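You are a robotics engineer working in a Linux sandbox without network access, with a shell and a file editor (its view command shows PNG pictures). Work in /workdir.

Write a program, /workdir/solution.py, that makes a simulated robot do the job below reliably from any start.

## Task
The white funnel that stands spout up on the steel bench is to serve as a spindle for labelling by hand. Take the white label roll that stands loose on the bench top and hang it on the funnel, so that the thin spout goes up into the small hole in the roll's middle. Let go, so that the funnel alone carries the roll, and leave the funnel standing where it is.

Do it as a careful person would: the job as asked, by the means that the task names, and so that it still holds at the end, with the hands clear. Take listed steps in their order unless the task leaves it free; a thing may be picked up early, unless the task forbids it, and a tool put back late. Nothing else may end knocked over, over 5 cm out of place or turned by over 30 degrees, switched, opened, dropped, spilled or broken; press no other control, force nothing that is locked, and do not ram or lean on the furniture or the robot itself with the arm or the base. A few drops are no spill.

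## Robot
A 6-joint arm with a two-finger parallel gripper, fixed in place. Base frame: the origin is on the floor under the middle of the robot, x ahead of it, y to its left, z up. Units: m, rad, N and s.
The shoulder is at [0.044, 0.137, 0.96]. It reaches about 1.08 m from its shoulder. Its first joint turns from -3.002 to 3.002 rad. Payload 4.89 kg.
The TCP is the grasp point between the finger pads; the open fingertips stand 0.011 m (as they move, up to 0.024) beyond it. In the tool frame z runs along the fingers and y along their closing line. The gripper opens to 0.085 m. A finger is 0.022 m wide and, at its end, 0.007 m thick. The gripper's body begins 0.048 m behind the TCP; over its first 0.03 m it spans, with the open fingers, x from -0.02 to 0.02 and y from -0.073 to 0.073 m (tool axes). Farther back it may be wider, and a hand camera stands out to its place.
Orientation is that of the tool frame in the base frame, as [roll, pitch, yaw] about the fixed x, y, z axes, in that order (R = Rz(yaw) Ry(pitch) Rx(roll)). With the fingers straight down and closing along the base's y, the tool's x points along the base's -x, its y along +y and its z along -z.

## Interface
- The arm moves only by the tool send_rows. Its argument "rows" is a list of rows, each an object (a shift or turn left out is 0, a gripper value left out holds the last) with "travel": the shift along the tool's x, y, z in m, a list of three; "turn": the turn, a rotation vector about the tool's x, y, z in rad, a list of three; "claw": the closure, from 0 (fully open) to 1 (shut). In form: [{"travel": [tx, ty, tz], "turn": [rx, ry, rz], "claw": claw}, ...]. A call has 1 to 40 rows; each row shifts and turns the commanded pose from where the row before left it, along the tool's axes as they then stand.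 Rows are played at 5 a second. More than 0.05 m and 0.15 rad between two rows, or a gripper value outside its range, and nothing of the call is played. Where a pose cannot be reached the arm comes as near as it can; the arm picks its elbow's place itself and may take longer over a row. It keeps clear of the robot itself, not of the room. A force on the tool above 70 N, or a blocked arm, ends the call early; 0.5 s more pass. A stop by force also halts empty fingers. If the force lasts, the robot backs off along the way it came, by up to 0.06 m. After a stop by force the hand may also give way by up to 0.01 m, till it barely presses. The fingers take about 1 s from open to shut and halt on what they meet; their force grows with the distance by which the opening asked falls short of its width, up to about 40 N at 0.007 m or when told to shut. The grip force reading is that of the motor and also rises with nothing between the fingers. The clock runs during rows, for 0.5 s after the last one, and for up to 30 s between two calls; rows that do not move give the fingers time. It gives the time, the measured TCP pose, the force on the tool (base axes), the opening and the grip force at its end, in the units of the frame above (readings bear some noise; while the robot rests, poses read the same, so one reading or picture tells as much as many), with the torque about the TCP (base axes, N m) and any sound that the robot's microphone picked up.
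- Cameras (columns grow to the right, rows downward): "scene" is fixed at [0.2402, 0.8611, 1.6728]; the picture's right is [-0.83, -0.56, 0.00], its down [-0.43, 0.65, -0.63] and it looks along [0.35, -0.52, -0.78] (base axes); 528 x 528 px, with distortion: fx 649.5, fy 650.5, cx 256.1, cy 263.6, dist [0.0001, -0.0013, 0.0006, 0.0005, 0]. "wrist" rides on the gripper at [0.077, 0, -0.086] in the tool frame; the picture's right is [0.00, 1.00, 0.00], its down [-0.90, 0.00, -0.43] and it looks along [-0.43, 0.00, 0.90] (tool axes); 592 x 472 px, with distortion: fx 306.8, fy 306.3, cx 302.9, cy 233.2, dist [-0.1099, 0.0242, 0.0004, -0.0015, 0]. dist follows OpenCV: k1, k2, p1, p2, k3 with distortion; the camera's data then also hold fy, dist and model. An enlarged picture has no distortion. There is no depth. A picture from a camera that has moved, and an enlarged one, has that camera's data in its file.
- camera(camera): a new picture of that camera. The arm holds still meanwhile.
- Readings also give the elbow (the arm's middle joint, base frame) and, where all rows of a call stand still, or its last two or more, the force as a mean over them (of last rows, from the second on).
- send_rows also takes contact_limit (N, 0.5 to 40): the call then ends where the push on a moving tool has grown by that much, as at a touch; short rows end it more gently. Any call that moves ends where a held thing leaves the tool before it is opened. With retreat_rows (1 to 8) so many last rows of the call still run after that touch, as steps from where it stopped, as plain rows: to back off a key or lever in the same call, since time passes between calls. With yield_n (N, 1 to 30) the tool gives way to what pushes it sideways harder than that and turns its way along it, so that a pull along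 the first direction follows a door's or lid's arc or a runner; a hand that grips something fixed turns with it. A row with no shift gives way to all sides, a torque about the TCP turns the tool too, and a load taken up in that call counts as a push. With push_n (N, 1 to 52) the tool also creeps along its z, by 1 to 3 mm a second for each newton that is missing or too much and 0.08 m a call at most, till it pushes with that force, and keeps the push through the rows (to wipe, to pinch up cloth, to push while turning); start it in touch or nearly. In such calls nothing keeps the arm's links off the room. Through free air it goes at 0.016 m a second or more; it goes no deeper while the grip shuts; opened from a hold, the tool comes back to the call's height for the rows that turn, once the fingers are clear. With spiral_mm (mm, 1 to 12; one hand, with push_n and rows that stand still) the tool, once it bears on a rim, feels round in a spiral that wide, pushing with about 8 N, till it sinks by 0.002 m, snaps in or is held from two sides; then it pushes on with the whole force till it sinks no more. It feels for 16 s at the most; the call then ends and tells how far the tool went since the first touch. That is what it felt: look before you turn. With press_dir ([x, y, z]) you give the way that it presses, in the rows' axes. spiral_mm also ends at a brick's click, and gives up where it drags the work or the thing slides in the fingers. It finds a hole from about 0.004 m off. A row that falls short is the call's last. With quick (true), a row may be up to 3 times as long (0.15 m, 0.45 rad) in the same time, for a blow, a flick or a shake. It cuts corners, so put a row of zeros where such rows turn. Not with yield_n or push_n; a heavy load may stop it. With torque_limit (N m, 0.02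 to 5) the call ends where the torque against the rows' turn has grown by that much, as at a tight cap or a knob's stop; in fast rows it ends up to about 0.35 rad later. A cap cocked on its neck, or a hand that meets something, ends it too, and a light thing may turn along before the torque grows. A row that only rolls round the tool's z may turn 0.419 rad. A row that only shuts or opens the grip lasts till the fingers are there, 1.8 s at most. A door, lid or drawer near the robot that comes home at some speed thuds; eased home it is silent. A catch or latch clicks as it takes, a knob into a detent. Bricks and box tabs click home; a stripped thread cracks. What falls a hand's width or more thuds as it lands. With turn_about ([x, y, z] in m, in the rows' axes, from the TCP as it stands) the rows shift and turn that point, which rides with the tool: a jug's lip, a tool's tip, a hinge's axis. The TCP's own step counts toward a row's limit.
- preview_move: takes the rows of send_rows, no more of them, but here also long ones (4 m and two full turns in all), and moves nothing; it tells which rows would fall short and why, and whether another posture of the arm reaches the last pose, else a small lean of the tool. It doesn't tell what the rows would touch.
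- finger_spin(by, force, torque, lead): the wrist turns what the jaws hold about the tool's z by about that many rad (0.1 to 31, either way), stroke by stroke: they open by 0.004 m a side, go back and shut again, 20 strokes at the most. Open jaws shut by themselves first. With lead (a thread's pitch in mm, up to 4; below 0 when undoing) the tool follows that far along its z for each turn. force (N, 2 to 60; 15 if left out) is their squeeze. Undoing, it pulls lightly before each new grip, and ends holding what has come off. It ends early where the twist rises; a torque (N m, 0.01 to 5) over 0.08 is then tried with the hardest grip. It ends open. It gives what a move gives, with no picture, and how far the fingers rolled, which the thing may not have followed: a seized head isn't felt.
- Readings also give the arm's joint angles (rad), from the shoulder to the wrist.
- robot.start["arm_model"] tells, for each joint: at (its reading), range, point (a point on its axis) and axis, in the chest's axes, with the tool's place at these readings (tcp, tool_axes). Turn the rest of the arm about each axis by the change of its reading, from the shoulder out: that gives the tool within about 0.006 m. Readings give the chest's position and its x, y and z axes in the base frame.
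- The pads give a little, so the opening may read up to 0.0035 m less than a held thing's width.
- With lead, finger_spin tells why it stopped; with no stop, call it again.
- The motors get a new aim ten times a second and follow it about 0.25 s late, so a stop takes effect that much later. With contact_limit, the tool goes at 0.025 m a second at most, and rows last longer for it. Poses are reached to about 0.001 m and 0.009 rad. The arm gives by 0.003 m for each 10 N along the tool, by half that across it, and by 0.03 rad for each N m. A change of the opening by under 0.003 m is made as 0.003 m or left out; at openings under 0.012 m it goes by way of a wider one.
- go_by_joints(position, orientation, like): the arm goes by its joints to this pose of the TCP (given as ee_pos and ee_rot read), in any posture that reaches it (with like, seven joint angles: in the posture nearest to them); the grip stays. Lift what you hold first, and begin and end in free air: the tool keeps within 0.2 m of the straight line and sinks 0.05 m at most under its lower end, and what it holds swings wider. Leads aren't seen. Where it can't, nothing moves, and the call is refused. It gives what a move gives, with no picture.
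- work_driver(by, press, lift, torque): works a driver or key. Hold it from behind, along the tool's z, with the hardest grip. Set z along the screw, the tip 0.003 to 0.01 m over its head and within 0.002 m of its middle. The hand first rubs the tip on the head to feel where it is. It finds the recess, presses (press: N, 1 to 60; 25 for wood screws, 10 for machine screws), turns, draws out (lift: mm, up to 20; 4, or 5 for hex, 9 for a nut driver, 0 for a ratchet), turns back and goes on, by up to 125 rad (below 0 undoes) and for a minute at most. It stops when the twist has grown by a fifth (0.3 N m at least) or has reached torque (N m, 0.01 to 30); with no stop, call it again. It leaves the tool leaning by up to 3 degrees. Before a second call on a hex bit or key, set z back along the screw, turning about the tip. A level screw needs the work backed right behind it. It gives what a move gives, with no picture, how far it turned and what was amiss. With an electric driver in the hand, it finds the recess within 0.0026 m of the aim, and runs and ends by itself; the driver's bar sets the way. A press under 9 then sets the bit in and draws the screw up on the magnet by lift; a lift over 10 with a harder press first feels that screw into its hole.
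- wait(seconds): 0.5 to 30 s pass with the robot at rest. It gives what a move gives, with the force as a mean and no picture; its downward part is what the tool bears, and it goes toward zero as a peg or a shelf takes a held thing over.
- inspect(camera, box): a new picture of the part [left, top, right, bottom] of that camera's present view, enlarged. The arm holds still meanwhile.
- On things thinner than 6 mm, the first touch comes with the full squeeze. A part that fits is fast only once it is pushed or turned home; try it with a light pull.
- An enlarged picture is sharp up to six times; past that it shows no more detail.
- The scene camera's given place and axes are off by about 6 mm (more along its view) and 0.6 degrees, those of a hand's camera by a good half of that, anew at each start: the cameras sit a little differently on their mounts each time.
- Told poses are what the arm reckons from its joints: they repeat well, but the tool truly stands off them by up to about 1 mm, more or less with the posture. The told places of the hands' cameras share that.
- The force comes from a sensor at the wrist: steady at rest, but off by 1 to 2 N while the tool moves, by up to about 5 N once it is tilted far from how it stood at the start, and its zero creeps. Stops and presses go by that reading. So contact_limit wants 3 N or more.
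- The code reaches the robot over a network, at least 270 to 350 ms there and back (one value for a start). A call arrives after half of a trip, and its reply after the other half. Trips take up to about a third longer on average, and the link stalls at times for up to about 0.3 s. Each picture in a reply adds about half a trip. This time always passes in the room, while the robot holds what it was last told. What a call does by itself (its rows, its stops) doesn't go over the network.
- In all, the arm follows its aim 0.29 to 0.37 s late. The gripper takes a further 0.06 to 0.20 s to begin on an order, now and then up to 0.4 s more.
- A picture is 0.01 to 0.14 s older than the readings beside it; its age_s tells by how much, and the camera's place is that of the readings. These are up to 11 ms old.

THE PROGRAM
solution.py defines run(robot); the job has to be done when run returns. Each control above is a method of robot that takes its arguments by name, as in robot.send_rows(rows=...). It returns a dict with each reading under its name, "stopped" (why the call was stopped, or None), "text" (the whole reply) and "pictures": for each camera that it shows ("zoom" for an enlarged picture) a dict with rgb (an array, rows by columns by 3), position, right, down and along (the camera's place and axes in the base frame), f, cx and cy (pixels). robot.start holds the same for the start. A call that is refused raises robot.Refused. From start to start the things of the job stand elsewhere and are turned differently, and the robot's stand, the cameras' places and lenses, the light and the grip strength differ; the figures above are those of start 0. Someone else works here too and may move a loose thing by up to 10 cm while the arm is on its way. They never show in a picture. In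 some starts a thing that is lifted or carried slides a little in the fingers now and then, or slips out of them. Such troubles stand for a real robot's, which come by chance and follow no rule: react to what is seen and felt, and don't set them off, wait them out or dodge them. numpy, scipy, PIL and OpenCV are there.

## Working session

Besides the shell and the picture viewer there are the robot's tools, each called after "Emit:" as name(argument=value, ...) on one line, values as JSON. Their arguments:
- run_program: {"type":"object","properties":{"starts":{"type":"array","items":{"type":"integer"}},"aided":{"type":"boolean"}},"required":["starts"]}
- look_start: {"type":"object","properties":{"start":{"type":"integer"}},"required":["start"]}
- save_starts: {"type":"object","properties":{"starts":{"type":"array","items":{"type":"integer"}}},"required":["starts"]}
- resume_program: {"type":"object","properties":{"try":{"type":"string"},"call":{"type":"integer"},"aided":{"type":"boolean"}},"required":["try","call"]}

Start 0 reads:
time: 0.0
ee_pos: [0.4661, 0.1819, 1.1962]
ee_rot: [3.141, -0.002, -3.142]
contact_force: [0.0, 0.0, 0.0]
moment: [0.0, 0.0, 0.0]
opening: 0.0853
grasp_force: 0.1
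joint angles: [0.115, -0.148, 0.0, 1.571, 1.421, 1.571, 0.115]
elbow: [-0.0029, -0.0001, 1.3801]
chest position: [-0.0001, -0.0001, 0.96]
chest axes: [[1.0, 0.0, 0.0], [0.0, 1.0, 0.0], [0.0, 0.0, 1.0]]
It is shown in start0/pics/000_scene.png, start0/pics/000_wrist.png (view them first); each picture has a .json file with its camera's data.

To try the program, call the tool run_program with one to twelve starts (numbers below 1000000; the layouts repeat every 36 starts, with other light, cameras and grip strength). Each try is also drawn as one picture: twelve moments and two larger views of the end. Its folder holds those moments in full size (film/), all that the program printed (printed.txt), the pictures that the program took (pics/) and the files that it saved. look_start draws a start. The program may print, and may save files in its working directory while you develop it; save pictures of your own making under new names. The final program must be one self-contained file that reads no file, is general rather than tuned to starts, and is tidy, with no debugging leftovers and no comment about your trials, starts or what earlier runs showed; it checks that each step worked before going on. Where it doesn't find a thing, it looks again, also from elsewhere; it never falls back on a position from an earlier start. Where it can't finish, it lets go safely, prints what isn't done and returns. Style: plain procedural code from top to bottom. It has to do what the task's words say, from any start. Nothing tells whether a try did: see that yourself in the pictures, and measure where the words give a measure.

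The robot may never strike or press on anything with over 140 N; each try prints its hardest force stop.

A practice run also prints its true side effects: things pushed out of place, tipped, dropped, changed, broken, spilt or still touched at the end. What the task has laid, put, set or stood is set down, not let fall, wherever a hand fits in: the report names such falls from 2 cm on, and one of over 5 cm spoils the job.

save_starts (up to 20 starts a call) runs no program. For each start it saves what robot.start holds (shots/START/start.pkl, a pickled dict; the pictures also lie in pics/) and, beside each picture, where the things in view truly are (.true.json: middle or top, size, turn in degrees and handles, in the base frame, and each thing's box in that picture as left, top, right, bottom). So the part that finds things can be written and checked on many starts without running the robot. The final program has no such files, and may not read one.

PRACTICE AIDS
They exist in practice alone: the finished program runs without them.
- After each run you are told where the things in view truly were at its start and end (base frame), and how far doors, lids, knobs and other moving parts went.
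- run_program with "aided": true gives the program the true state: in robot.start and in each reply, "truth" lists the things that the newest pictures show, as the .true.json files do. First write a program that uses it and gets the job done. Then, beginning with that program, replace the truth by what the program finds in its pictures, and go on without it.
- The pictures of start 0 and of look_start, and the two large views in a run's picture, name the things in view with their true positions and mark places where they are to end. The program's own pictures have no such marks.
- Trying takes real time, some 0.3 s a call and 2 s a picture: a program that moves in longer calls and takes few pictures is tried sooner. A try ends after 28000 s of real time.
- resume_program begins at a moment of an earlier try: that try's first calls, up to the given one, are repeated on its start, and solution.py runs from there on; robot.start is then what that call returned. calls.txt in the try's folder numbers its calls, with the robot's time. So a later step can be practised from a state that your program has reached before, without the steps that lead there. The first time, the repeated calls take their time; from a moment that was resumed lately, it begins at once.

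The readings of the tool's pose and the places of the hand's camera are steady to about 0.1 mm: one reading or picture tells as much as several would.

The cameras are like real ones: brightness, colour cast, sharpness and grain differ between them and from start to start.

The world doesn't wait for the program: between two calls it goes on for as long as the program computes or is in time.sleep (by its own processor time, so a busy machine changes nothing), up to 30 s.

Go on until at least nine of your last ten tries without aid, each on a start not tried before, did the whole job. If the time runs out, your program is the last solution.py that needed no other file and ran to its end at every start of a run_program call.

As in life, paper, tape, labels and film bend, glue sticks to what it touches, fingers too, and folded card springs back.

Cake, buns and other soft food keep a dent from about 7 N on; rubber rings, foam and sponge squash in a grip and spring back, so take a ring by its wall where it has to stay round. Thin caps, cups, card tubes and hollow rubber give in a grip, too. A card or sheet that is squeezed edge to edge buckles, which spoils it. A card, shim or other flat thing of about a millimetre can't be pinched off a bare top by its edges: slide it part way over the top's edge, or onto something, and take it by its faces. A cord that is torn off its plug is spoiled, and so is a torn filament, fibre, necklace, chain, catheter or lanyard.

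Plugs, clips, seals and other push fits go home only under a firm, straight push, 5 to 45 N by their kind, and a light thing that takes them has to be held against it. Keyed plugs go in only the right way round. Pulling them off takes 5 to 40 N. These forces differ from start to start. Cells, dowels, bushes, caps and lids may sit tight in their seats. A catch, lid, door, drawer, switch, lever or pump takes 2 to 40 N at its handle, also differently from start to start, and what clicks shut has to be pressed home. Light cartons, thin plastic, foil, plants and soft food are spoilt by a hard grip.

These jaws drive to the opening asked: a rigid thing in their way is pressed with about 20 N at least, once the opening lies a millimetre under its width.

```bash
cd /workdir; ls -laR . | head -50; cat start0/pics/*.json
```

```text
.:
total 16
drwxr-xr-x  4 agent agent 4096 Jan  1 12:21 .
drwxr-xr-x 22 root  root  4096 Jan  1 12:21 ..
drwxr-xr-x  2 agent agent 4096 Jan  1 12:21 pics
drwxr-xr-x  3 agent agent 4096 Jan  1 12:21 start0

./pics:
total 8
drwxr-xr-x 2 agent agent 4096 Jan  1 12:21 .
drwxr-xr-x 4 agent agent 4096 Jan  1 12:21 ..

./start0:
total 12
drwxr-xr-x 3 agent agent 4096 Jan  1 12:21 .
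drwxr-xr-x 4 agent agent 4096 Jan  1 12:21 ..
drwxr-xr-x 2 agent agent 4096 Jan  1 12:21 pics

./start0/pics:
total 704
drwxr-xr-x 2 agent agent   4096 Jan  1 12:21 .
drwxr-xr-x 3 agent agent   4096 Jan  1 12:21 ..
-rw-r--r-- 1 agent agent    276 Jan  1  1970 000_scene.json
-rw-r--r-- 1 agent agent 343781 Jan  1  1970 000_scene.png
-rw-r--r-- 1 agent agent    275 Jan  1  1970 000_wrist.json
-rw-r--r-- 1 agent agent 360340 Jan  1  1970 000_wrist.png
{"position": [0.2402, 0.8611, 1.6728], "right": [-0.8309, -0.5564, 0.0], "down": [-0.4318, 0.645, -0.6305], "along": [0.3508, -0.5239, -0.7762], "f": 649.5, "cx": 256.1, "cy": 263.6, "fy": 650.5, "dist": [0.0001, -0.0013, 0.0006, 0.0005, 0], "model": "radial", "age_s": 0.081}{"position": [0.3896, 0.1823, 1.282], "right": [0.0008, 1.0, -0.0007], "down": [0.9036, -0.0004, 0.4284], "along": [0.4284, -0.0009, -0.9036], "f": 306.8, "cx": 302.9, "cy": 233.2, "fy": 306.3, "dist": [-0.1099, 0.0242, 0.0004, -0.0015, 0], "model": "radial", "age_s": 0.032}
```

View /workdir/start0/pics/000_scene.png

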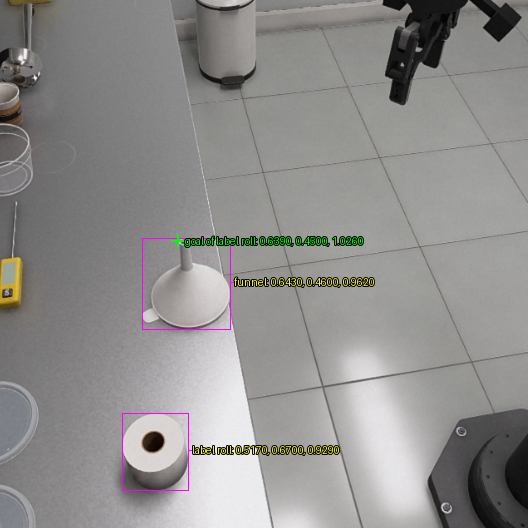

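View /workdir/start0/pics/000_wrist.png

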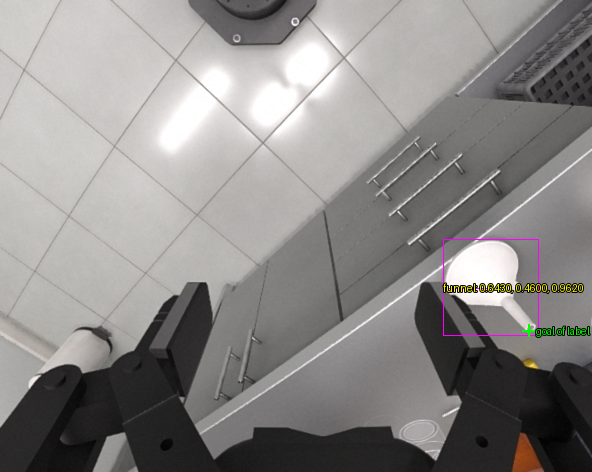

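Emit:
save_starts(starts=[0,1,2,3,4,5,6,7,8,9,10,11,12,13,14,15,16,17,18,19])

```text
shots/0: start.pkl, pics/000_scene.true.json, pics/000_wrist.true.json
shots/1: start.pkl, pics/000_scene.true.json, pics/000_wrist.true.json
shots/2: start.pkl, pics/000_scene.true.json, pics/000_wrist.true.json
shots/3: start.pkl, pics/000_scene.true.json, pics/000_wrist.true.json
shots/4: start.pkl, pics/000_scene.true.json, pics/000_wrist.true.json
shots/5: start.pkl, pics/000_scene.true.json, pics/000_wrist.true.json
shots/6: start.pkl, pics/000_scene.true.json, pics/000_wrist.true.json
shots/7: start.pkl, pics/000_scene.true.json, pics/000_wrist.true.json
shots/8: start.pkl, pics/000_scene.true.json, pics/000_wrist.true.json
shots/9: start.pkl, pics/000_scene.true.json, pics/000_wrist.true.json
shots/10: start.pkl, pics/000_scene.true.json, pics/000_wrist.true.json
shots/11: start.pkl, pics/000_scene.true.json, pics/000_wrist.true.json
shots/12: start.pkl, pics/000_scene.true.json, pics/000_wrist.true.json
shots/13: start.pkl, pics/000_scene.true.json, pics/000_wrist.true.json
shots/14: start.pkl, pics/000_scene.true.json, pics/000_wrist.true.json
shots/15: start.pkl, pics/000_scene.true.json, pics/000_wrist.true.json
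shots/16: start.pkl, pics/000_scene.true.json, pics/000_wrist.true.json
shots/17: start.pkl, pics/000_scene.true.json, pics/000_wrist.true.json
shots/18: start.pkl, pics/000_scene.true.json, pics/000_wrist.true.json
shots/19: start.pkl, pics/000_scene.true.json, pics/000_wrist.true.json
```

```bash
cd /workdir; ls -R shots | head -40; cat shots/0/pics/*.true.json; python -c "
import pickle
d=pickle.load(open('shots/0/start.pkl','rb'))
for k,v in d.items():
    if k!='pictures': print(k,v)
for k,v in d['pictures'].items(): print(k,{a:(b if a!='rgb' else b.shape) for a,b in v.items()})
"; nproc; free -g; python -V; pip list 2>/dev/null
```

```text
shots:
0
1
10
11
12
13
14
15
16
17
18
19
2
3
4
5
6
7
8
9

shots/0:
pics
start.pkl

shots/0/pics:
000_scene.json
000_scene.png
000_scene.true.json
000_wrist.json
000_wrist.png
000_wrist.true.json

shots/1:
pics
start.pkl

shots/1/pics:
000_scene.json
{"time_s": 0.0, "things": [{"name": "label roll", "centre": [0.517, 0.67, 0.929], "size": [0.072, 0.07, 0.058], "yaw": -68.0, "tilt": 0, "foot_top_z": [0.9, 0.958], "box": [122, 413, 188, 490]}, {"name": "funnel", "centre": [0.643, 0.46, 0.962], "size": [0.135, 0.115, 0.125], "yaw": 66.0, "tilt": 0, "foot_top_z": [0.9, 1.025], "box": [142, 238, 230, 329]}]}{"time_s": 0.0, "things": [{"name": "label roll", "centre": [0.517, 0.67, 0.929], "size": [0.072, 0.07, 0.058], "yaw": -68.0, "tilt": 0, "foot_top_z": [0.9, 0.958]}, {"name": "funnel", "centre": [0.643, 0.46, 0.962], "size": [0.135, 0.115, 0.125], "yaw": 66.0, "tilt": 0, "foot_top_z": [0.9, 1.025], "box": [443, 239, 538, 335]}]}stopped None
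text time: 0.0
ee_pos: [0.4661, 0.1819, 1.1962]
ee_rot: [3.141, -0.002, -3.142]
contact_force: [0.0, 0.0, 0.0]
moment: [0.0, 0.0, 0.0]
opening: 0.0853
grasp_force: 0.1
joint angles: [0.115, -0.148, 0.0, 1.571, 1.421, 1.571, 0.115]
elbow: [-0.0029, -0.0001, 1.3801]
chest position: [-0.0001, -0.0001, 0.96]
chest axes: [[1.0, 0.0, 0.0], [0.0, 1.0, 0.0], [0.0, 0.0, 1.0]]
time 0.0
ee_pos [0.4661, 0.1819, 1.1962]
ee_rot [3.141, -0.002, -3.142]
contact_force [0.0, 0.0, 0.0]
moment [0.0, 0.0, 0.0]
opening 0.0853
grasp_force 0.1
joint angles [0.115, -0.148, 0.0, 1.571, 1.421, 1.571, 0.115]
elbow [-0.0029, -0.0001, 1.3801]
chest position [-0.0001, -0.0001, 0.96]
chest axes [[1.0, 0.0, 0.0], [0.0, 1.0, 0.0], [0.0, 0.0, 1.0]]
arm_model {'at': [0.11484, -0.14835, 0.0, 1.57045, 1.42017, 1.57027, 0.11519], 'range': [[-2.96706, 2.96706], [-1.65806, 1.95477], [0.0, 0.0], [0.03491, 2.86234], [-1.15192, 4.76475], [-2.96706, 2.96706], [-3.05433, 3.05433]], 'point': [[0.06, 0.0, 0.0], [0.0442, 0.1371, 0.0], [0.0442, 0.1371, 0.0], [-0.0032, -0.0002, 0.4203], [0.3819, 0.0442, 0.4784], [0.3673, 0.1704, 0.4784], [0.4665, 0.1818, 0.3782]], 'axis': [[0.0, 0.0, 1.0], [-0.1146, 0.9934, 0.0], [0.0, 0.0, 0.0], [-0.1146, 0.9934, 0.0], [0.1146, -0.9934, 0.0], [-0.9934, -0.1146, 0.0019], [-0.002, 0.0003, -1.0]], 'slides': [False, False, False, False, False, False, False], 'tcp': [0.4662, 0.1819, 0.2362], 'tool_axes': [[-1.0, 0.0002, 0.002], [0.0002, 1.0, 0.0003], [-0.002, 0.0003, -1.0]]}
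scene {'position': array([0.2402, 0.8611, 1.6728]), 'right': array([-0.8309, -0.5564,  0.    ]), 'down': array([-0.4318,  0.645 , -0.6305]), 'along': array([ 0.3508, -0.5239, -0.7762]), 'f': 649.5, 'cx': 256.1, 'cy': 263.6, 'fy': 650.5, 'dist': array([ 0.0001, -0.0013,  0.0006,  0.0005,  0.    ]), 'model': 'radial', 'age_s': 0.081, 'rgb': (528, 528, 3)}
wrist {'position': array([0.3896, 0.1823, 1.282 ]), 'right': array([ 8.e-04,  1.e+00, -7.e-04]), 'down': array([ 9.036e-01, -4.000e-04,  4.284e-01]), 'along': array([ 4.284e-01, -9.000e-04, -9.036e-01]), 'f': 306.8, 'cx': 302.9, 'cy': 233.2, 'fy': 306.3, 'dist': array([-0.1099,  0.0242,  0.0004, -0.0015,  0.    ]), 'model': 'radial', 'age_s': 0.032, 'rgb': (472, 592, 3)}
2
               total        used        free      shared  buff/cache   available
Mem:               3           0           3           0           0           3
Swap:              0           0           0
Python 3.13.15
```

Emit:
save_starts(starts=[20,21,22,23,24,25,26,27,28,29,30,31,32,33,34,35,36,37,72,73])

```text
shots/20: start.pkl, pics/000_scene.true.json, pics/000_wrist.true.json
shots/21: start.pkl, pics/000_scene.true.json, pics/000_wrist.true.json
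shots/22: start.pkl, pics/000_scene.true.json, pics/000_wrist.true.json
shots/23: start.pkl, pics/000_scene.true.json, pics/000_wrist.true.json
shots/24: start.pkl, pics/000_scene.true.json, pics/000_wrist.true.json
shots/25: start.pkl, pics/000_scene.true.json, pics/000_wrist.true.json
shots/26: start.pkl, pics/000_scene.true.json, pics/000_wrist.true.json
shots/27: start.pkl, pics/000_scene.true.json, pics/000_wrist.true.json
shots/28: start.pkl, pics/000_scene.true.json, pics/000_wrist.true.json
shots/29: start.pkl, pics/000_scene.true.json, pics/000_wrist.true.json
shots/30: start.pkl, pics/000_scene.true.json, pics/000_wrist.true.json
shots/31: start.pkl, pics/000_scene.true.json, pics/000_wrist.true.json
shots/32: start.pkl, pics/000_scene.true.json, pics/000_wrist.true.json
shots/33: start.pkl, pics/000_scene.true.json, pics/000_wrist.true.json
shots/34: start.pkl, pics/000_scene.true.json, pics/000_wrist.true.json
shots/35: start.pkl, pics/000_scene.true.json, pics/000_wrist.true.json
shots/36: start.pkl, pics/000_scene.true.json, pics/000_wrist.true.json
shots/37: start.pkl, pics/000_scene.true.json, pics/000_wrist.true.json
shots/72: start.pkl, pics/000_scene.true.json, pics/000_wrist.true.json
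shots/73: start.pkl, pics/000_scene.true.json, pics/000_wrist.true.json
```

```bash
cd /workdir; cat > summ.py <<'E'
import pickle,json,glob,numpy as np,os
from PIL import Image,ImageDraw
S=sorted(int(s) for s in os.listdir('shots'))
for s in S:
    d=pickle.load(open(f'shots/{s}/start.pkl','rb'))
    t=json.load(open(f'shots/{s}/pics/000_scene.true.json'))['things']
    print(s,d['ee_pos'],d['ee_rot'],d['chest position'][2],np.round(d['pictures']['scene']['position'],2),round(d['pictures']['scene']['f']),d['pictures']['scene']['rgb'].shape,d['pictures']['wrist']['rgb'].shape)
    for x in t: print('    ',x)
for cam in ['scene','wrist']:
  for k in range(0,len(S),12):
    im=Image.new('RGB',(4*480,3*480))
    for i,s in enumerate(S[k:k+12]):
        d=pickle.load(open(f'shots/{s}/start.pkl','rb'))
        a=Image.fromarray(d['pictures'][cam]['rgb']); a.thumbnail((480,480))
        ImageDraw.Draw(a).text((5,5),str(s),fill=(255,0,0))
        im.paste(a,((i%4)*480,(i//4)*480))
    im.save(f'm_{cam}_{k//12}.png')
E
python summ.py
```

```text
0 [0.4661, 0.1819, 1.1962] [3.141, -0.002, -3.142] 0.96 [0.24 0.86 1.67] 650 (528, 528, 3) (472, 592, 3)
     {'name': 'label roll', 'centre': [0.517, 0.67, 0.929], 'size': [0.072, 0.07, 0.058], 'yaw': -68.0, 'tilt': 0, 'foot_top_z': [0.9, 0.958], 'box': [122, 413, 188, 490]}
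     {'name': 'funnel', 'centre': [0.643, 0.46, 0.962], 'size': [0.135, 0.115, 0.125], 'yaw': 66.0, 'tilt': 0, 'foot_top_z': [0.9, 1.025], 'box': [142, 238, 230, 329]}
1 [0.1927, 0.337, 1.2857] [3.142, 0.0, 3.141] 0.9599 [1.09 0.39 1.82] 436 (528, 528, 3) (472, 592, 3)
     {'name': 'label roll', 'centre': [0.54, 0.63, 0.929], 'size': [0.072, 0.07, 0.058], 'yaw': 46.0, 'tilt': 0, 'foot_top_z': [0.9, 0.958], 'box': [338, 260, 372, 298]}
     {'name': 'funnel', 'centre': [0.863, 0.315, 0.962], 'size': [0.135, 0.115, 0.125], 'yaw': -169.0, 'tilt': 0, 'foot_top_z': [0.9, 1.025], 'box': [191, 388, 248, 456]}
2 [0.2477, 0.4045, 1.2319] [-3.142, 0.0, 3.141] 0.9601 [-0.06  1.23  1.58] 588 (528, 528, 3) (472, 592, 3)
     {'name': 'label roll', 'centre': [0.132, 0.827, 0.929], 'size': [0.072, 0.07, 0.058], 'yaw': 76.0, 'tilt': 0, 'foot_top_z': [0.9, 0.958], 'box': [278, 408, 336, 482]}
     {'name': 'funnel', 'centre': [0.378, 0.864, 0.962], 'size': [0.135, 0.115, 0.125], 'yaw': -110.0, 'tilt': 0, 'foot_top_z': [0.9, 1.025], 'box': [98, 333, 186, 431]}
3 [0.1248, 0.4575, 1.1953] [3.141, 0.0, -3.142] 0.9601 [1.06 0.69 1.82] 540 (528, 528, 3) (472, 592, 3)
     {'name': 'label roll', 'centre': [0.581, 0.669, 0.929], 'size': [0.072, 0.07, 0.058], 'yaw': -41.0, 'tilt': 0, 'foot_top_z': [0.9, 0.958], 'box': [393, 350, 442, 401]}
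     {'name': 'funnel', 'centre': [0.921, 0.296, 0.962], 'size': [0.135, 0.115, 0.125], 'yaw': 145.0, 'tilt': 0, 'foot_top_z': [0.9, 1.025], 'box': [93, 376, 171, 441]}
4 [-0.1825, 0.4376, 1.1993] [-3.141, 0.0, 3.14] 0.9601 [0.51 1.04 1.78] 482 (528, 528, 3) (472, 592, 3)
     {'name': 'label roll', 'centre': [0.07, 0.851, 0.929], 'size': [0.072, 0.07, 0.058], 'yaw': -148.0, 'tilt': 0, 'foot_top_z': [0.9, 0.958], 'box': [313, 284, 354, 330]}
     {'name': 'funnel', 'centre': [0.344, 0.875, 0.962], 'size': [0.135, 0.115, 0.125], 'yaw': 86.0, 'tilt': 0, 'foot_top_z': [0.9, 1.025], 'box': [210, 387, 276, 456]}
5 [0.3732, 0.2856, 1.2878] [-3.141, 0.0, 3.142] 0.96 [-0.25  1.01  1.62] 554 (528, 528, 3) (472, 592, 3)
     {'name': 'label roll', 'centre': [0.053, 0.759, 0.929], 'size': [0.072, 0.07, 0.058], 'yaw': -125.0, 'tilt': 0, 'foot_top_z': [0.9, 0.958], 'box': [239, 441, 294, 515]}
     {'name': 'funnel', 'centre': [0.504, 0.754, 0.962], 'size': [0.135, 0.115, 0.125], 'yaw': 4.0, 'tilt': 0, 'foot_top_z': [0.9, 1.025], 'box': [84, 254, 148, 333]}
6 [0.0594, 0.4706, 1.1942] [3.14, 0.0, -3.142] 0.9601 [0.69 1.01 1.68] 558 (528, 528, 3) (472, 592, 3)
     {'name': 'label roll', 'centre': [0.103, 0.844, 0.929], 'size': [0.072, 0.07, 0.058], 'yaw': -34.0, 'tilt': 0, 'foot_top_z': [0.9, 0.958], 'box': [357, 256, 406, 310]}
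     {'name': 'funnel', 'centre': [0.468, 0.767, 0.962], 'size': [0.135, 0.115, 0.125], 'yaw': -165.0, 'tilt': 0, 'foot_top_z': [0.9, 1.025], 'box': [167, 393, 249, 482]}
7 [-0.0308, 0.4734, 1.2705] [-3.141, 0.0, -3.141] 0.9601 [0.73 1.04 1.8 ] 459 (528, 528, 3) (472, 592, 3)
     {'name': 'label roll', 'centre': [0.312, 0.957, 0.929], 'size': [0.072, 0.07, 0.058], 'yaw': -144.0, 'tilt': 0, 'foot_top_z': [0.9, 0.958], 'box': [299, 335, 338, 379]}
     {'name': 'funnel', 'centre': [0.496, 0.944, 0.962], 'size': [0.135, 0.115, 0.125], 'yaw': -12.0, 'tilt': 0, 'foot_top_z': [0.9, 1.025], 'box': [244, 405, 305, 472]}
8 [0.1133, 0.5074, 1.1979] [-3.14, 0.0, 3.142] 0.96 [-0.32  0.83  1.69] 662 (528, 528, 3) (472, 592, 3)
     {'name': 'label roll', 'centre': [0.021, 0.807, 0.929], 'size': [0.072, 0.07, 0.058], 'yaw': -168.0, 'tilt': 0, 'foot_top_z': [0.9, 0.958], 'box': [176, 418, 239, 496]}
     {'name': 'funnel', 'centre': [0.301, 0.873, 0.962], 'size': [0.135, 0.115, 0.125], 'yaw': -125.0, 'tilt': 0, 'foot_top_z': [0.9, 1.025], 'box': [82, 235, 171, 329]}
9 [0.0258, 0.3873, 1.2635] [3.142, 0.0, 3.141] 0.96 [0.54 0.19 1.79] 471 (528, 528, 3) (472, 592, 3)
     {'name': 'label roll', 'centre': [-0.02, 0.769, 0.929], 'size': [0.072, 0.07, 0.058], 'yaw': -12.0, 'tilt': 0, 'foot_top_z': [0.9, 0.958], 'box': [190, 256, 220, 293]}
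     {'name': 'funnel', 'centre': [0.469, 0.847, 0.962], 'size': [0.135, 0.115, 0.125], 'yaw': 57.0, 'tilt': 0, 'foot_top_z': [0.9, 1.025], 'box': [370, 320, 427, 380]}
10 [-0.2058, 0.4274, 1.2579] [3.142, -0.002, 3.14] 0.9602 [0.65 0.91 1.66] 538 (528, 528, 3) (472, 592, 3)
     {'name': 'label roll', 'centre': [0.057, 0.756, 0.929], 'size': [0.072, 0.07, 0.058], 'yaw': -108.0, 'tilt': 0, 'foot_top_z': [0.9, 0.958], 'box': [280, 299, 323, 353]}
     {'name': 'funnel', 'centre': [0.252, 0.839, 0.962], 'size': [0.135, 0.115, 0.125], 'yaw': 11.0, 'tilt': 0, 'foot_top_z': [0.9, 1.025], 'box': [274, 394, 352, 495]}
11 [-0.0283, 0.4733, 1.2164] [3.14, -0.002, 3.142] 0.96 [0.66 0.67 1.71] 706 (528, 528, 3) (472, 592, 3)
     {'name': 'label roll', 'centre': [0.086, 0.829, 0.929], 'size': [0.072, 0.07, 0.058], 'yaw': 97.0, 'tilt': 0, 'foot_top_z': [0.9, 0.958], 'box': [326, 245, 382, 313]}
     {'name': 'funnel', 'centre': [0.305, 0.813, 0.962], 'size': [0.135, 0.115, 0.125], 'yaw': -145.0, 'tilt': 0, 'foot_top_z': [0.9, 1.025], 'box': [324, 392, 422, 492]}
12 [0.2145, 0.3234, 1.2798] [-3.14, 0.002, -3.14] 0.9598 [0.93 0.92 1.75] 548 (528, 528, 3) (472, 592, 3)
     {'name': 'label roll', 'centre': [0.662, 0.712, 0.929], 'size': [0.072, 0.07, 0.058], 'yaw': -18.0, 'tilt': 0, 'foot_top_z': [0.9, 0.958], 'box': [328, 433, 381, 494]}
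     {'name': 'funnel', 'centre': [0.883, 0.286, 0.962], 'size': [0.135, 0.115, 0.125], 'yaw': 138.0, 'tilt': 0, 'foot_top_z': [0.9, 1.025], 'box': [88, 279, 160, 350]}
13 [0.3733, 0.4006, 1.2025] [3.141, 0.0, 3.141] 0.9601 [1.09 0.1  1.53] 694 (528, 528, 3) (472, 592, 3)
     {'name': 'label roll', 'centre': [0.589, 0.63, 0.929], 'size': [0.072, 0.07, 0.058], 'yaw': -166.0, 'tilt': 0, 'foot_top_z': [0.9, 0.958], 'box': [390, 259, 451, 327]}
     {'name': 'funnel', 'centre': [0.74, 0.363, 0.962], 'size': [0.135, 0.115, 0.125], 'yaw': 47.0, 'tilt': 0, 'foot_top_z': [0.9, 1.025], 'box': [249, 389, 376, 522]}
14 [-0.1643, 0.4385, 1.2792] [3.141, 0.0, -3.142] 0.9601 [-0.57  0.73  1.62] 552 (528, 528, 3) (472, 592, 3)
     {'name': 'label roll', 'centre': [0.095, 0.896, 0.929], 'size': [0.072, 0.07, 0.058], 'yaw': -119.0, 'tilt': 0, 'foot_top_z': [0.9, 0.958], 'box': [63, 375, 113, 433]}
     {'name': 'funnel', 'centre': [0.478, 0.879, 0.962], 'size': [0.135, 0.115, 0.125], 'yaw': -153.0, 'tilt': 0, 'foot_top_z': [0.9, 1.025], 'box': [84, 234, 137, 300]}
15 [0.1532, 0.356, 1.2962] [-3.142, 0.002, 3.141] 0.9601 [-0.26  0.86  1.71] 572 (528, 528, 3) (472, 592, 3)
     {'name': 'label roll', 'centre': [0.059, 0.84, 0.929], 'size': [0.072, 0.07, 0.058], 'yaw': 26.0, 'tilt': 0, 'foot_top_z': [0.9, 0.958], 'box': [138, 408, 195, 474]}
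     {'name': 'funnel', 'centre': [0.323, 0.823, 0.962], 'size': [0.135, 0.115, 0.125], 'yaw': -8.0, 'tilt': 0, 'foot_top_z': [0.9, 1.025], 'box': [84, 264, 155, 342]}
16 [0.3351, 0.3352, 1.2166] [3.14, 0.002, 3.141] 0.96 [-0.52  0.64  1.56] 606 (528, 528, 3) (472, 592, 3)
     {'name': 'label roll', 'centre': [0.0, 0.854, 0.929], 'size': [0.072, 0.07, 0.058], 'yaw': -92.0, 'tilt': 0, 'foot_top_z': [0.9, 0.958], 'box': [56, 423, 120, 499]}
     {'name': 'funnel', 'centre': [0.422, 0.835, 0.962], 'size': [0.135, 0.115, 0.125], 'yaw': -104.0, 'tilt': 0, 'foot_top_z': [0.9, 1.025], 'box': [117, 229, 188, 306]}
17 [0.1317, 0.4196, 1.2144] [-3.142, 0.0, -3.142] 0.9599 [0.64 0.36 1.69] 546 (528, 528, 3) (472, 592, 3)
     {'name': 'label roll', 'centre': [0.125, 0.84, 0.929], 'size': [0.072, 0.07, 0.058], 'yaw': -102.0, 'tilt': 0, 'foot_top_z': [0.9, 0.958], 'box': [279, 267, 318, 315]}
     {'name': 'funnel', 'centre': [0.33, 0.838, 0.962], 'size': [0.135, 0.115, 0.125], 'yaw': -123.0, 'tilt': 0, 'foot_top_z': [0.9, 1.025], 'box': [333, 325, 413, 403]}
18 [-0.0595, 0.4708, 1.2786] [-3.14, 0.0, 3.141] 0.9602 [0.94 0.71 1.58] 625 (528, 528, 3) (472, 592, 3)
     {'name': 'label roll', 'centre': [0.249, 0.842, 0.929], 'size': [0.072, 0.07, 0.058], 'yaw': 17.0, 'tilt': 0, 'foot_top_z': [0.9, 0.958], 'box': [325, 320, 377, 382]}
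     {'name': 'funnel', 'centre': [0.448, 0.774, 0.962], 'size': [0.135, 0.115, 0.125], 'yaw': -30.0, 'tilt': 0, 'foot_top_z': [0.9, 1.025], 'box': [270, 399, 362, 521]}
19 [0.3745, 0.2909, 1.2288] [-3.142, 0.002, 3.14] 0.9599 [ 1.01 -0.16  1.69] 570 (528, 528, 3) (472, 592, 3)
     {'name': 'label roll', 'centre': [0.538, 0.691, 0.929], 'size': [0.072, 0.07, 0.058], 'yaw': -27.0, 'tilt': 0, 'foot_top_z': [0.9, 0.958], 'box': [247, 203, 281, 244]}
     {'name': 'funnel', 'centre': [0.934, 0.303, 0.962], 'size': [0.135, 0.115, 0.125], 'yaw': -152.0, 'tilt': 0, 'foot_top_z': [0.9, 1.025], 'box': [314, 410, 406, 498]}
20 [0.369, 0.298, 1.2428] [-3.142, 0.0, 3.14] 0.96 [0.86 0.44 1.71] 490 (528, 528, 3) (472, 592, 3)
     {'name': 'label roll', 'centre': [0.233, 0.867, 0.929], 'size': [0.072, 0.07, 0.058], 'yaw': 43.0, 'tilt': 0, 'foot_top_z': [0.9, 0.958], 'box': [348, 259, 387, 302]}
     {'name': 'funnel', 'centre': [0.485, 0.795, 0.962], 'size': [0.135, 0.115, 0.125], 'yaw': -105.0, 'tilt': 0, 'foot_top_z': [0.9, 1.025], 'box': [351, 355, 427, 427]}
21 [-0.2219, 0.4191, 1.2424] [-3.141, 0.0, -3.141] 0.9601 [0.61 0.41 1.66] 496 (528, 528, 3) (472, 592, 3)
     {'name': 'label roll', 'centre': [-0.008, 0.806, 0.929], 'size': [0.072, 0.07, 0.058], 'yaw': 160.0, 'tilt': 0, 'foot_top_z': [0.9, 0.958], 'box': [274, 284, 310, 328]}
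     {'name': 'funnel', 'centre': [0.22, 0.887, 0.962], 'size': [0.135, 0.115, 0.125], 'yaw': -176.0, 'tilt': 0, 'foot_top_z': [0.9, 1.025], 'box': [361, 339, 425, 414]}
22 [0.2743, 0.3871, 1.2321] [3.14, 0.003, -3.14] 0.9601 [1.27 0.33 1.82] 456 (528, 528, 3) (472, 592, 3)
     {'name': 'label roll', 'centre': [0.554, 0.696, 0.929], 'size': [0.072, 0.07, 0.058], 'yaw': 16.0, 'tilt': 0, 'foot_top_z': [0.9, 0.958], 'box': [365, 202, 399, 239]}
     {'name': 'funnel', 'centre': [1.007, 0.224, 0.962], 'size': [0.135, 0.115, 0.125], 'yaw': -26.0, 'tilt': 0, 'foot_top_z': [0.9, 1.025], 'box': [169, 387, 227, 455]}
23 [0.3462, 0.1758, 1.2908] [3.14, -0.002, 3.14] 0.96 [ 1.09 -0.32  1.56] 623 (528, 528, 3) (472, 592, 3)
     {'name': 'label roll', 'centre': [0.492, 0.66, 0.929], 'size': [0.072, 0.07, 0.058], 'yaw': -41.0, 'tilt': 0, 'foot_top_z': [0.9, 0.958], 'box': [301, 192, 338, 233]}
     {'name': 'funnel', 'centre': [0.904, 0.141, 0.962], 'size': [0.135, 0.115, 0.125], 'yaw': 33.0, 'tilt': 0, 'foot_top_z': [0.9, 1.025], 'box': [313, 425, 427, 537]}
24 [0.0695, 0.3818, 1.2817] [-3.141, 0.0, -3.14] 0.9599 [0.51 0.1  1.68] 543 (528, 528, 3) (472, 592, 3)
     {'name': 'label roll', 'centre': [0.25, 0.714, 0.929], 'size': [0.072, 0.07, 0.058], 'yaw': 161.0, 'tilt': 0, 'foot_top_z': [0.9, 0.958], 'box': [288, 314, 331, 365]}
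     {'name': 'funnel', 'centre': [0.421, 0.781, 0.962], 'size': [0.135, 0.115, 0.125], 'yaw': 98.0, 'tilt': 0, 'foot_top_z': [0.9, 1.025], 'box': [377, 315, 443, 393]}
25 [0.3467, 0.3238, 1.2247] [-3.139, 0.0, -3.14] 0.96 [-0.32  0.99  1.65] 603 (528, 528, 3) (472, 592, 3)
     {'name': 'label roll', 'centre': [0.031, 0.872, 0.929], 'size': [0.072, 0.07, 0.058], 'yaw': 19.0, 'tilt': 0, 'foot_top_z': [0.9, 0.958], 'box': [161, 438, 222, 512]}
     {'name': 'funnel', 'centre': [0.193, 0.814, 0.962], 'size': [0.135, 0.115, 0.125], 'yaw': 159.0, 'tilt': 0, 'foot_top_z': [0.9, 1.025], 'box': [141, 314, 217, 416]}
26 [-0.0276, 0.4733, 1.2156] [-3.141, 0.0, -3.141] 0.9601 [-0.45  0.64  1.59] 542 (528, 528, 3) (472, 592, 3)
     {'name': 'label roll', 'centre': [0.094, 0.957, 0.929], 'size': [0.072, 0.07, 0.058], 'yaw': -122.0, 'tilt': 0, 'foot_top_z': [0.9, 0.958], 'box': [62, 368, 116, 429]}
     {'name': 'funnel', 'centre': [0.388, 0.834, 0.962], 'size': [0.135, 0.115, 0.125], 'yaw': 1.0, 'tilt': 0, 'foot_top_z': [0.9, 1.025], 'box': [171, 248, 230, 321]}
27 [0.3658, 0.3013, 1.2128] [3.141, 0.0, -3.14] 0.9599 [1.07 0.39 1.62] 709 (528, 528, 3) (472, 592, 3)
     {'name': 'label roll', 'centre': [0.602, 0.656, 0.929], 'size': [0.072, 0.07, 0.058], 'yaw': -11.0, 'tilt': 0, 'foot_top_z': [0.9, 0.958], 'box': [379, 314, 448, 392]}
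     {'name': 'funnel', 'centre': [0.641, 0.459, 0.962], 'size': [0.135, 0.115, 0.125], 'yaw': -166.0, 'tilt': 0, 'foot_top_z': [0.9, 1.025], 'box': [205, 356, 308, 472]}
28 [0.3753, 0.29, 1.2413] [3.141, 0.0, -3.141] 0.9599 [0.85 0.83 1.64] 537 (528, 528, 3) (472, 592, 3)
     {'name': 'label roll', 'centre': [0.124, 0.818, 0.929], 'size': [0.072, 0.07, 0.058], 'yaw': 50.0, 'tilt': 0, 'foot_top_z': [0.9, 0.958], 'box': [397, 257, 444, 308]}
     {'name': 'funnel', 'centre': [0.37, 0.822, 0.962], 'size': [0.135, 0.115, 0.125], 'yaw': 125.0, 'tilt': 0, 'foot_top_z': [0.9, 1.025], 'box': [340, 352, 427, 438]}
29 [0.08, 0.3796, 1.2542] [3.141, 0.0, -3.142] 0.9601 [-0.37  0.61  1.62] 564 (528, 528, 3) (472, 592, 3)
     {'name': 'label roll', 'centre': [0.126, 0.826, 0.929], 'size': [0.072, 0.07, 0.058], 'yaw': 46.0, 'tilt': 0, 'foot_top_z': [0.9, 0.958], 'box': [65, 374, 123, 440]}
     {'name': 'funnel', 'centre': [0.295, 0.842, 0.962], 'size': [0.135, 0.115, 0.125], 'yaw': -14.0, 'tilt': 0, 'foot_top_z': [0.9, 1.025], 'box': [69, 280, 139, 364]}
30 [0.1644, 0.4858, 1.2047] [-3.141, 0.0, -3.142] 0.9598 [ 0.84 -0.08  1.53] 599 (528, 528, 3) (472, 592, 3)
     {'name': 'label roll', 'centre': [0.494, 0.581, 0.929], 'size': [0.072, 0.07, 0.058], 'yaw': 38.0, 'tilt': 0, 'foot_top_z': [0.9, 0.958], 'box': [256, 288, 303, 345]}
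     {'name': 'funnel', 'centre': [0.693, 0.466, 0.962], 'size': [0.135, 0.115, 0.125], 'yaw': -153.0, 'tilt': 0, 'foot_top_z': [0.9, 1.025], 'box': [321, 353, 425, 463]}
31 [0.0754, 0.3804, 1.2621] [-3.141, -0.002, -3.14] 0.9601 [0.59 0.86 1.73] 605 (528, 528, 3) (472, 592, 3)
     {'name': 'label roll', 'centre': [0.053, 0.905, 0.929], 'size': [0.072, 0.07, 0.058], 'yaw': 143.0, 'tilt': 0, 'foot_top_z': [0.9, 0.958], 'box': [382, 291, 436, 350]}
     {'name': 'funnel', 'centre': [0.227, 0.818, 0.962], 'size': [0.135, 0.115, 0.125], 'yaw': -116.0, 'tilt': 0, 'foot_top_z': [0.9, 1.025], 'box': [284, 372, 366, 454]}
32 [0.3777, 0.2864, 1.2572] [-3.141, 0.0, 3.141] 0.9602 [1.33 0.26 1.71] 501 (528, 528, 3) (472, 592, 3)
     {'name': 'label roll', 'centre': [0.491, 0.675, 0.929], 'size': [0.072, 0.07, 0.058], 'yaw': -83.0, 'tilt': 0, 'foot_top_z': [0.9, 0.958], 'box': [368, 192, 404, 231]}
     {'name': 'funnel', 'centre': [0.963, 0.248, 0.962], 'size': [0.135, 0.115, 0.125], 'yaw': 11.0, 'tilt': 0, 'foot_top_z': [0.9, 1.025], 'box': [187, 388, 255, 473]}
33 [0.4175, 0.226, 1.2665] [3.141, 0.0, -3.14] 0.9599 [1.18 0.13 1.68] 521 (528, 528, 3) (472, 592, 3)
     {'name': 'label roll', 'centre': [0.449, 0.666, 0.929], 'size': [0.072, 0.07, 0.058], 'yaw': 18.0, 'tilt': 0, 'foot_top_z': [0.9, 0.958], 'box': [351, 182, 387, 223]}
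     {'name': 'funnel', 'centre': [0.857, 0.289, 0.962], 'size': [0.135, 0.115, 0.125], 'yaw': 106.0, 'tilt': 0, 'foot_top_z': [0.9, 1.025], 'box': [235, 388, 312, 468]}
34 [0.183, 0.4377, 1.2007] [-3.141, 0.0, -3.141] 0.96 [0.99 0.3  1.72] 629 (528, 528, 3) (472, 592, 3)
     {'name': 'label roll', 'centre': [0.595, 0.725, 0.929], 'size': [0.072, 0.07, 0.058], 'yaw': -137.0, 'tilt': 0, 'foot_top_z': [0.9, 0.958], 'box': [358, 257, 411, 317]}
     {'name': 'funnel', 'centre': [0.739, 0.5, 0.962], 'size': [0.135, 0.115, 0.125], 'yaw': -136.0, 'tilt': 0, 'foot_top_z': [0.9, 1.025], 'box': [256, 398, 355, 486]}
35 [0.3714, 0.1135, 1.2883] [-3.142, -0.002, -3.14] 0.9598 [-0.21  0.58  1.6 ] 481 (528, 528, 3) (472, 592, 3)
     {'name': 'label roll', 'centre': [0.485, 0.742, 0.929], 'size': [0.072, 0.07, 0.058], 'yaw': 134.0, 'tilt': 0, 'foot_top_z': [0.9, 0.958], 'box': [65, 356, 112, 407]}
     {'name': 'funnel', 'centre': [0.648, 0.45, 0.962], 'size': [0.135, 0.115, 0.125], 'yaw': 148.0, 'tilt': 0, 'foot_top_z': [0.9, 1.025], 'box': [205, 267, 254, 335]}
36 [0.0508, 0.4715, 1.1897] [-3.141, 0.0, -3.141] 0.9601 [-0.21  0.74  1.57] 720 (528, 528, 3) (472, 592, 3)
     {'name': 'label roll', 'centre': [0.517, 0.67, 0.929], 'size': [0.072, 0.07, 0.058], 'yaw': -68.0, 'tilt': 0, 'foot_top_z': [0.9, 0.958], 'box': [57, 364, 120, 437]}
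     {'name': 'funnel', 'centre': [0.643, 0.46, 0.962], 'size': [0.135, 0.115, 0.125], 'yaw': 66.0, 'tilt': 0, 'foot_top_z': [0.9, 1.025], 'box': [167, 252, 255, 348]}
37 [0.466, 0.0869, 1.2291] [-3.14, 0.0, 3.141] 0.96 [0.18 0.83 1.68] 574 (528, 528, 3) (472, 592, 3)
     {'name': 'label roll', 'centre': [0.539, 0.63, 0.929], 'size': [0.072, 0.07, 0.058], 'yaw': 46.0, 'tilt': 0, 'foot_top_z': [0.9, 0.958], 'box': [112, 438, 171, 508]}
     {'name': 'funnel', 'centre': [0.863, 0.315, 0.962], 'size': [0.135, 0.115, 0.125], 'yaw': -169.0, 'tilt': 0, 'foot_top_z': [0.9, 1.025], 'box': [116, 209, 181, 282]}
72 [0.4196, 0.2208, 1.2126] [3.141, 0.0, 3.141] 0.96 [-0.03  0.62  1.6 ] 592 (528, 528, 3) (472, 592, 3)
     {'name': 'label roll', 'centre': [0.517, 0.67, 0.929], 'size': [0.072, 0.07, 0.058], 'yaw': -68.0, 'tilt': 0, 'foot_top_z': [0.9, 0.958], 'box': [68, 382, 128, 451]}
     {'name': 'funnel', 'centre': [0.643, 0.46, 0.962], 'size': [0.135, 0.115, 0.125], 'yaw': 66.0, 'tilt': 0, 'foot_top_z': [0.9, 1.025], 'box': [181, 272, 262, 359]}
73 [0.097, 0.4647, 1.2222] [3.14, 0.002, -3.14] 0.96 [1.07 0.31 1.85] 435 (528, 528, 3) (472, 592, 3)
     {'name': 'label roll', 'centre': [0.54, 0.63, 0.929], 'size': [0.072, 0.07, 0.058], 'yaw': 46.0, 'tilt': 0, 'foot_top_z': [0.9, 0.958], 'box': [331, 244, 363, 279]}
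     {'name': 'funnel', 'centre': [0.863, 0.315, 0.962], 'size': [0.135, 0.115, 0.125], 'yaw': -169.0, 'tilt': 0, 'foot_top_z': [0.9, 1.025], 'box': [215, 388, 270, 453]}
```

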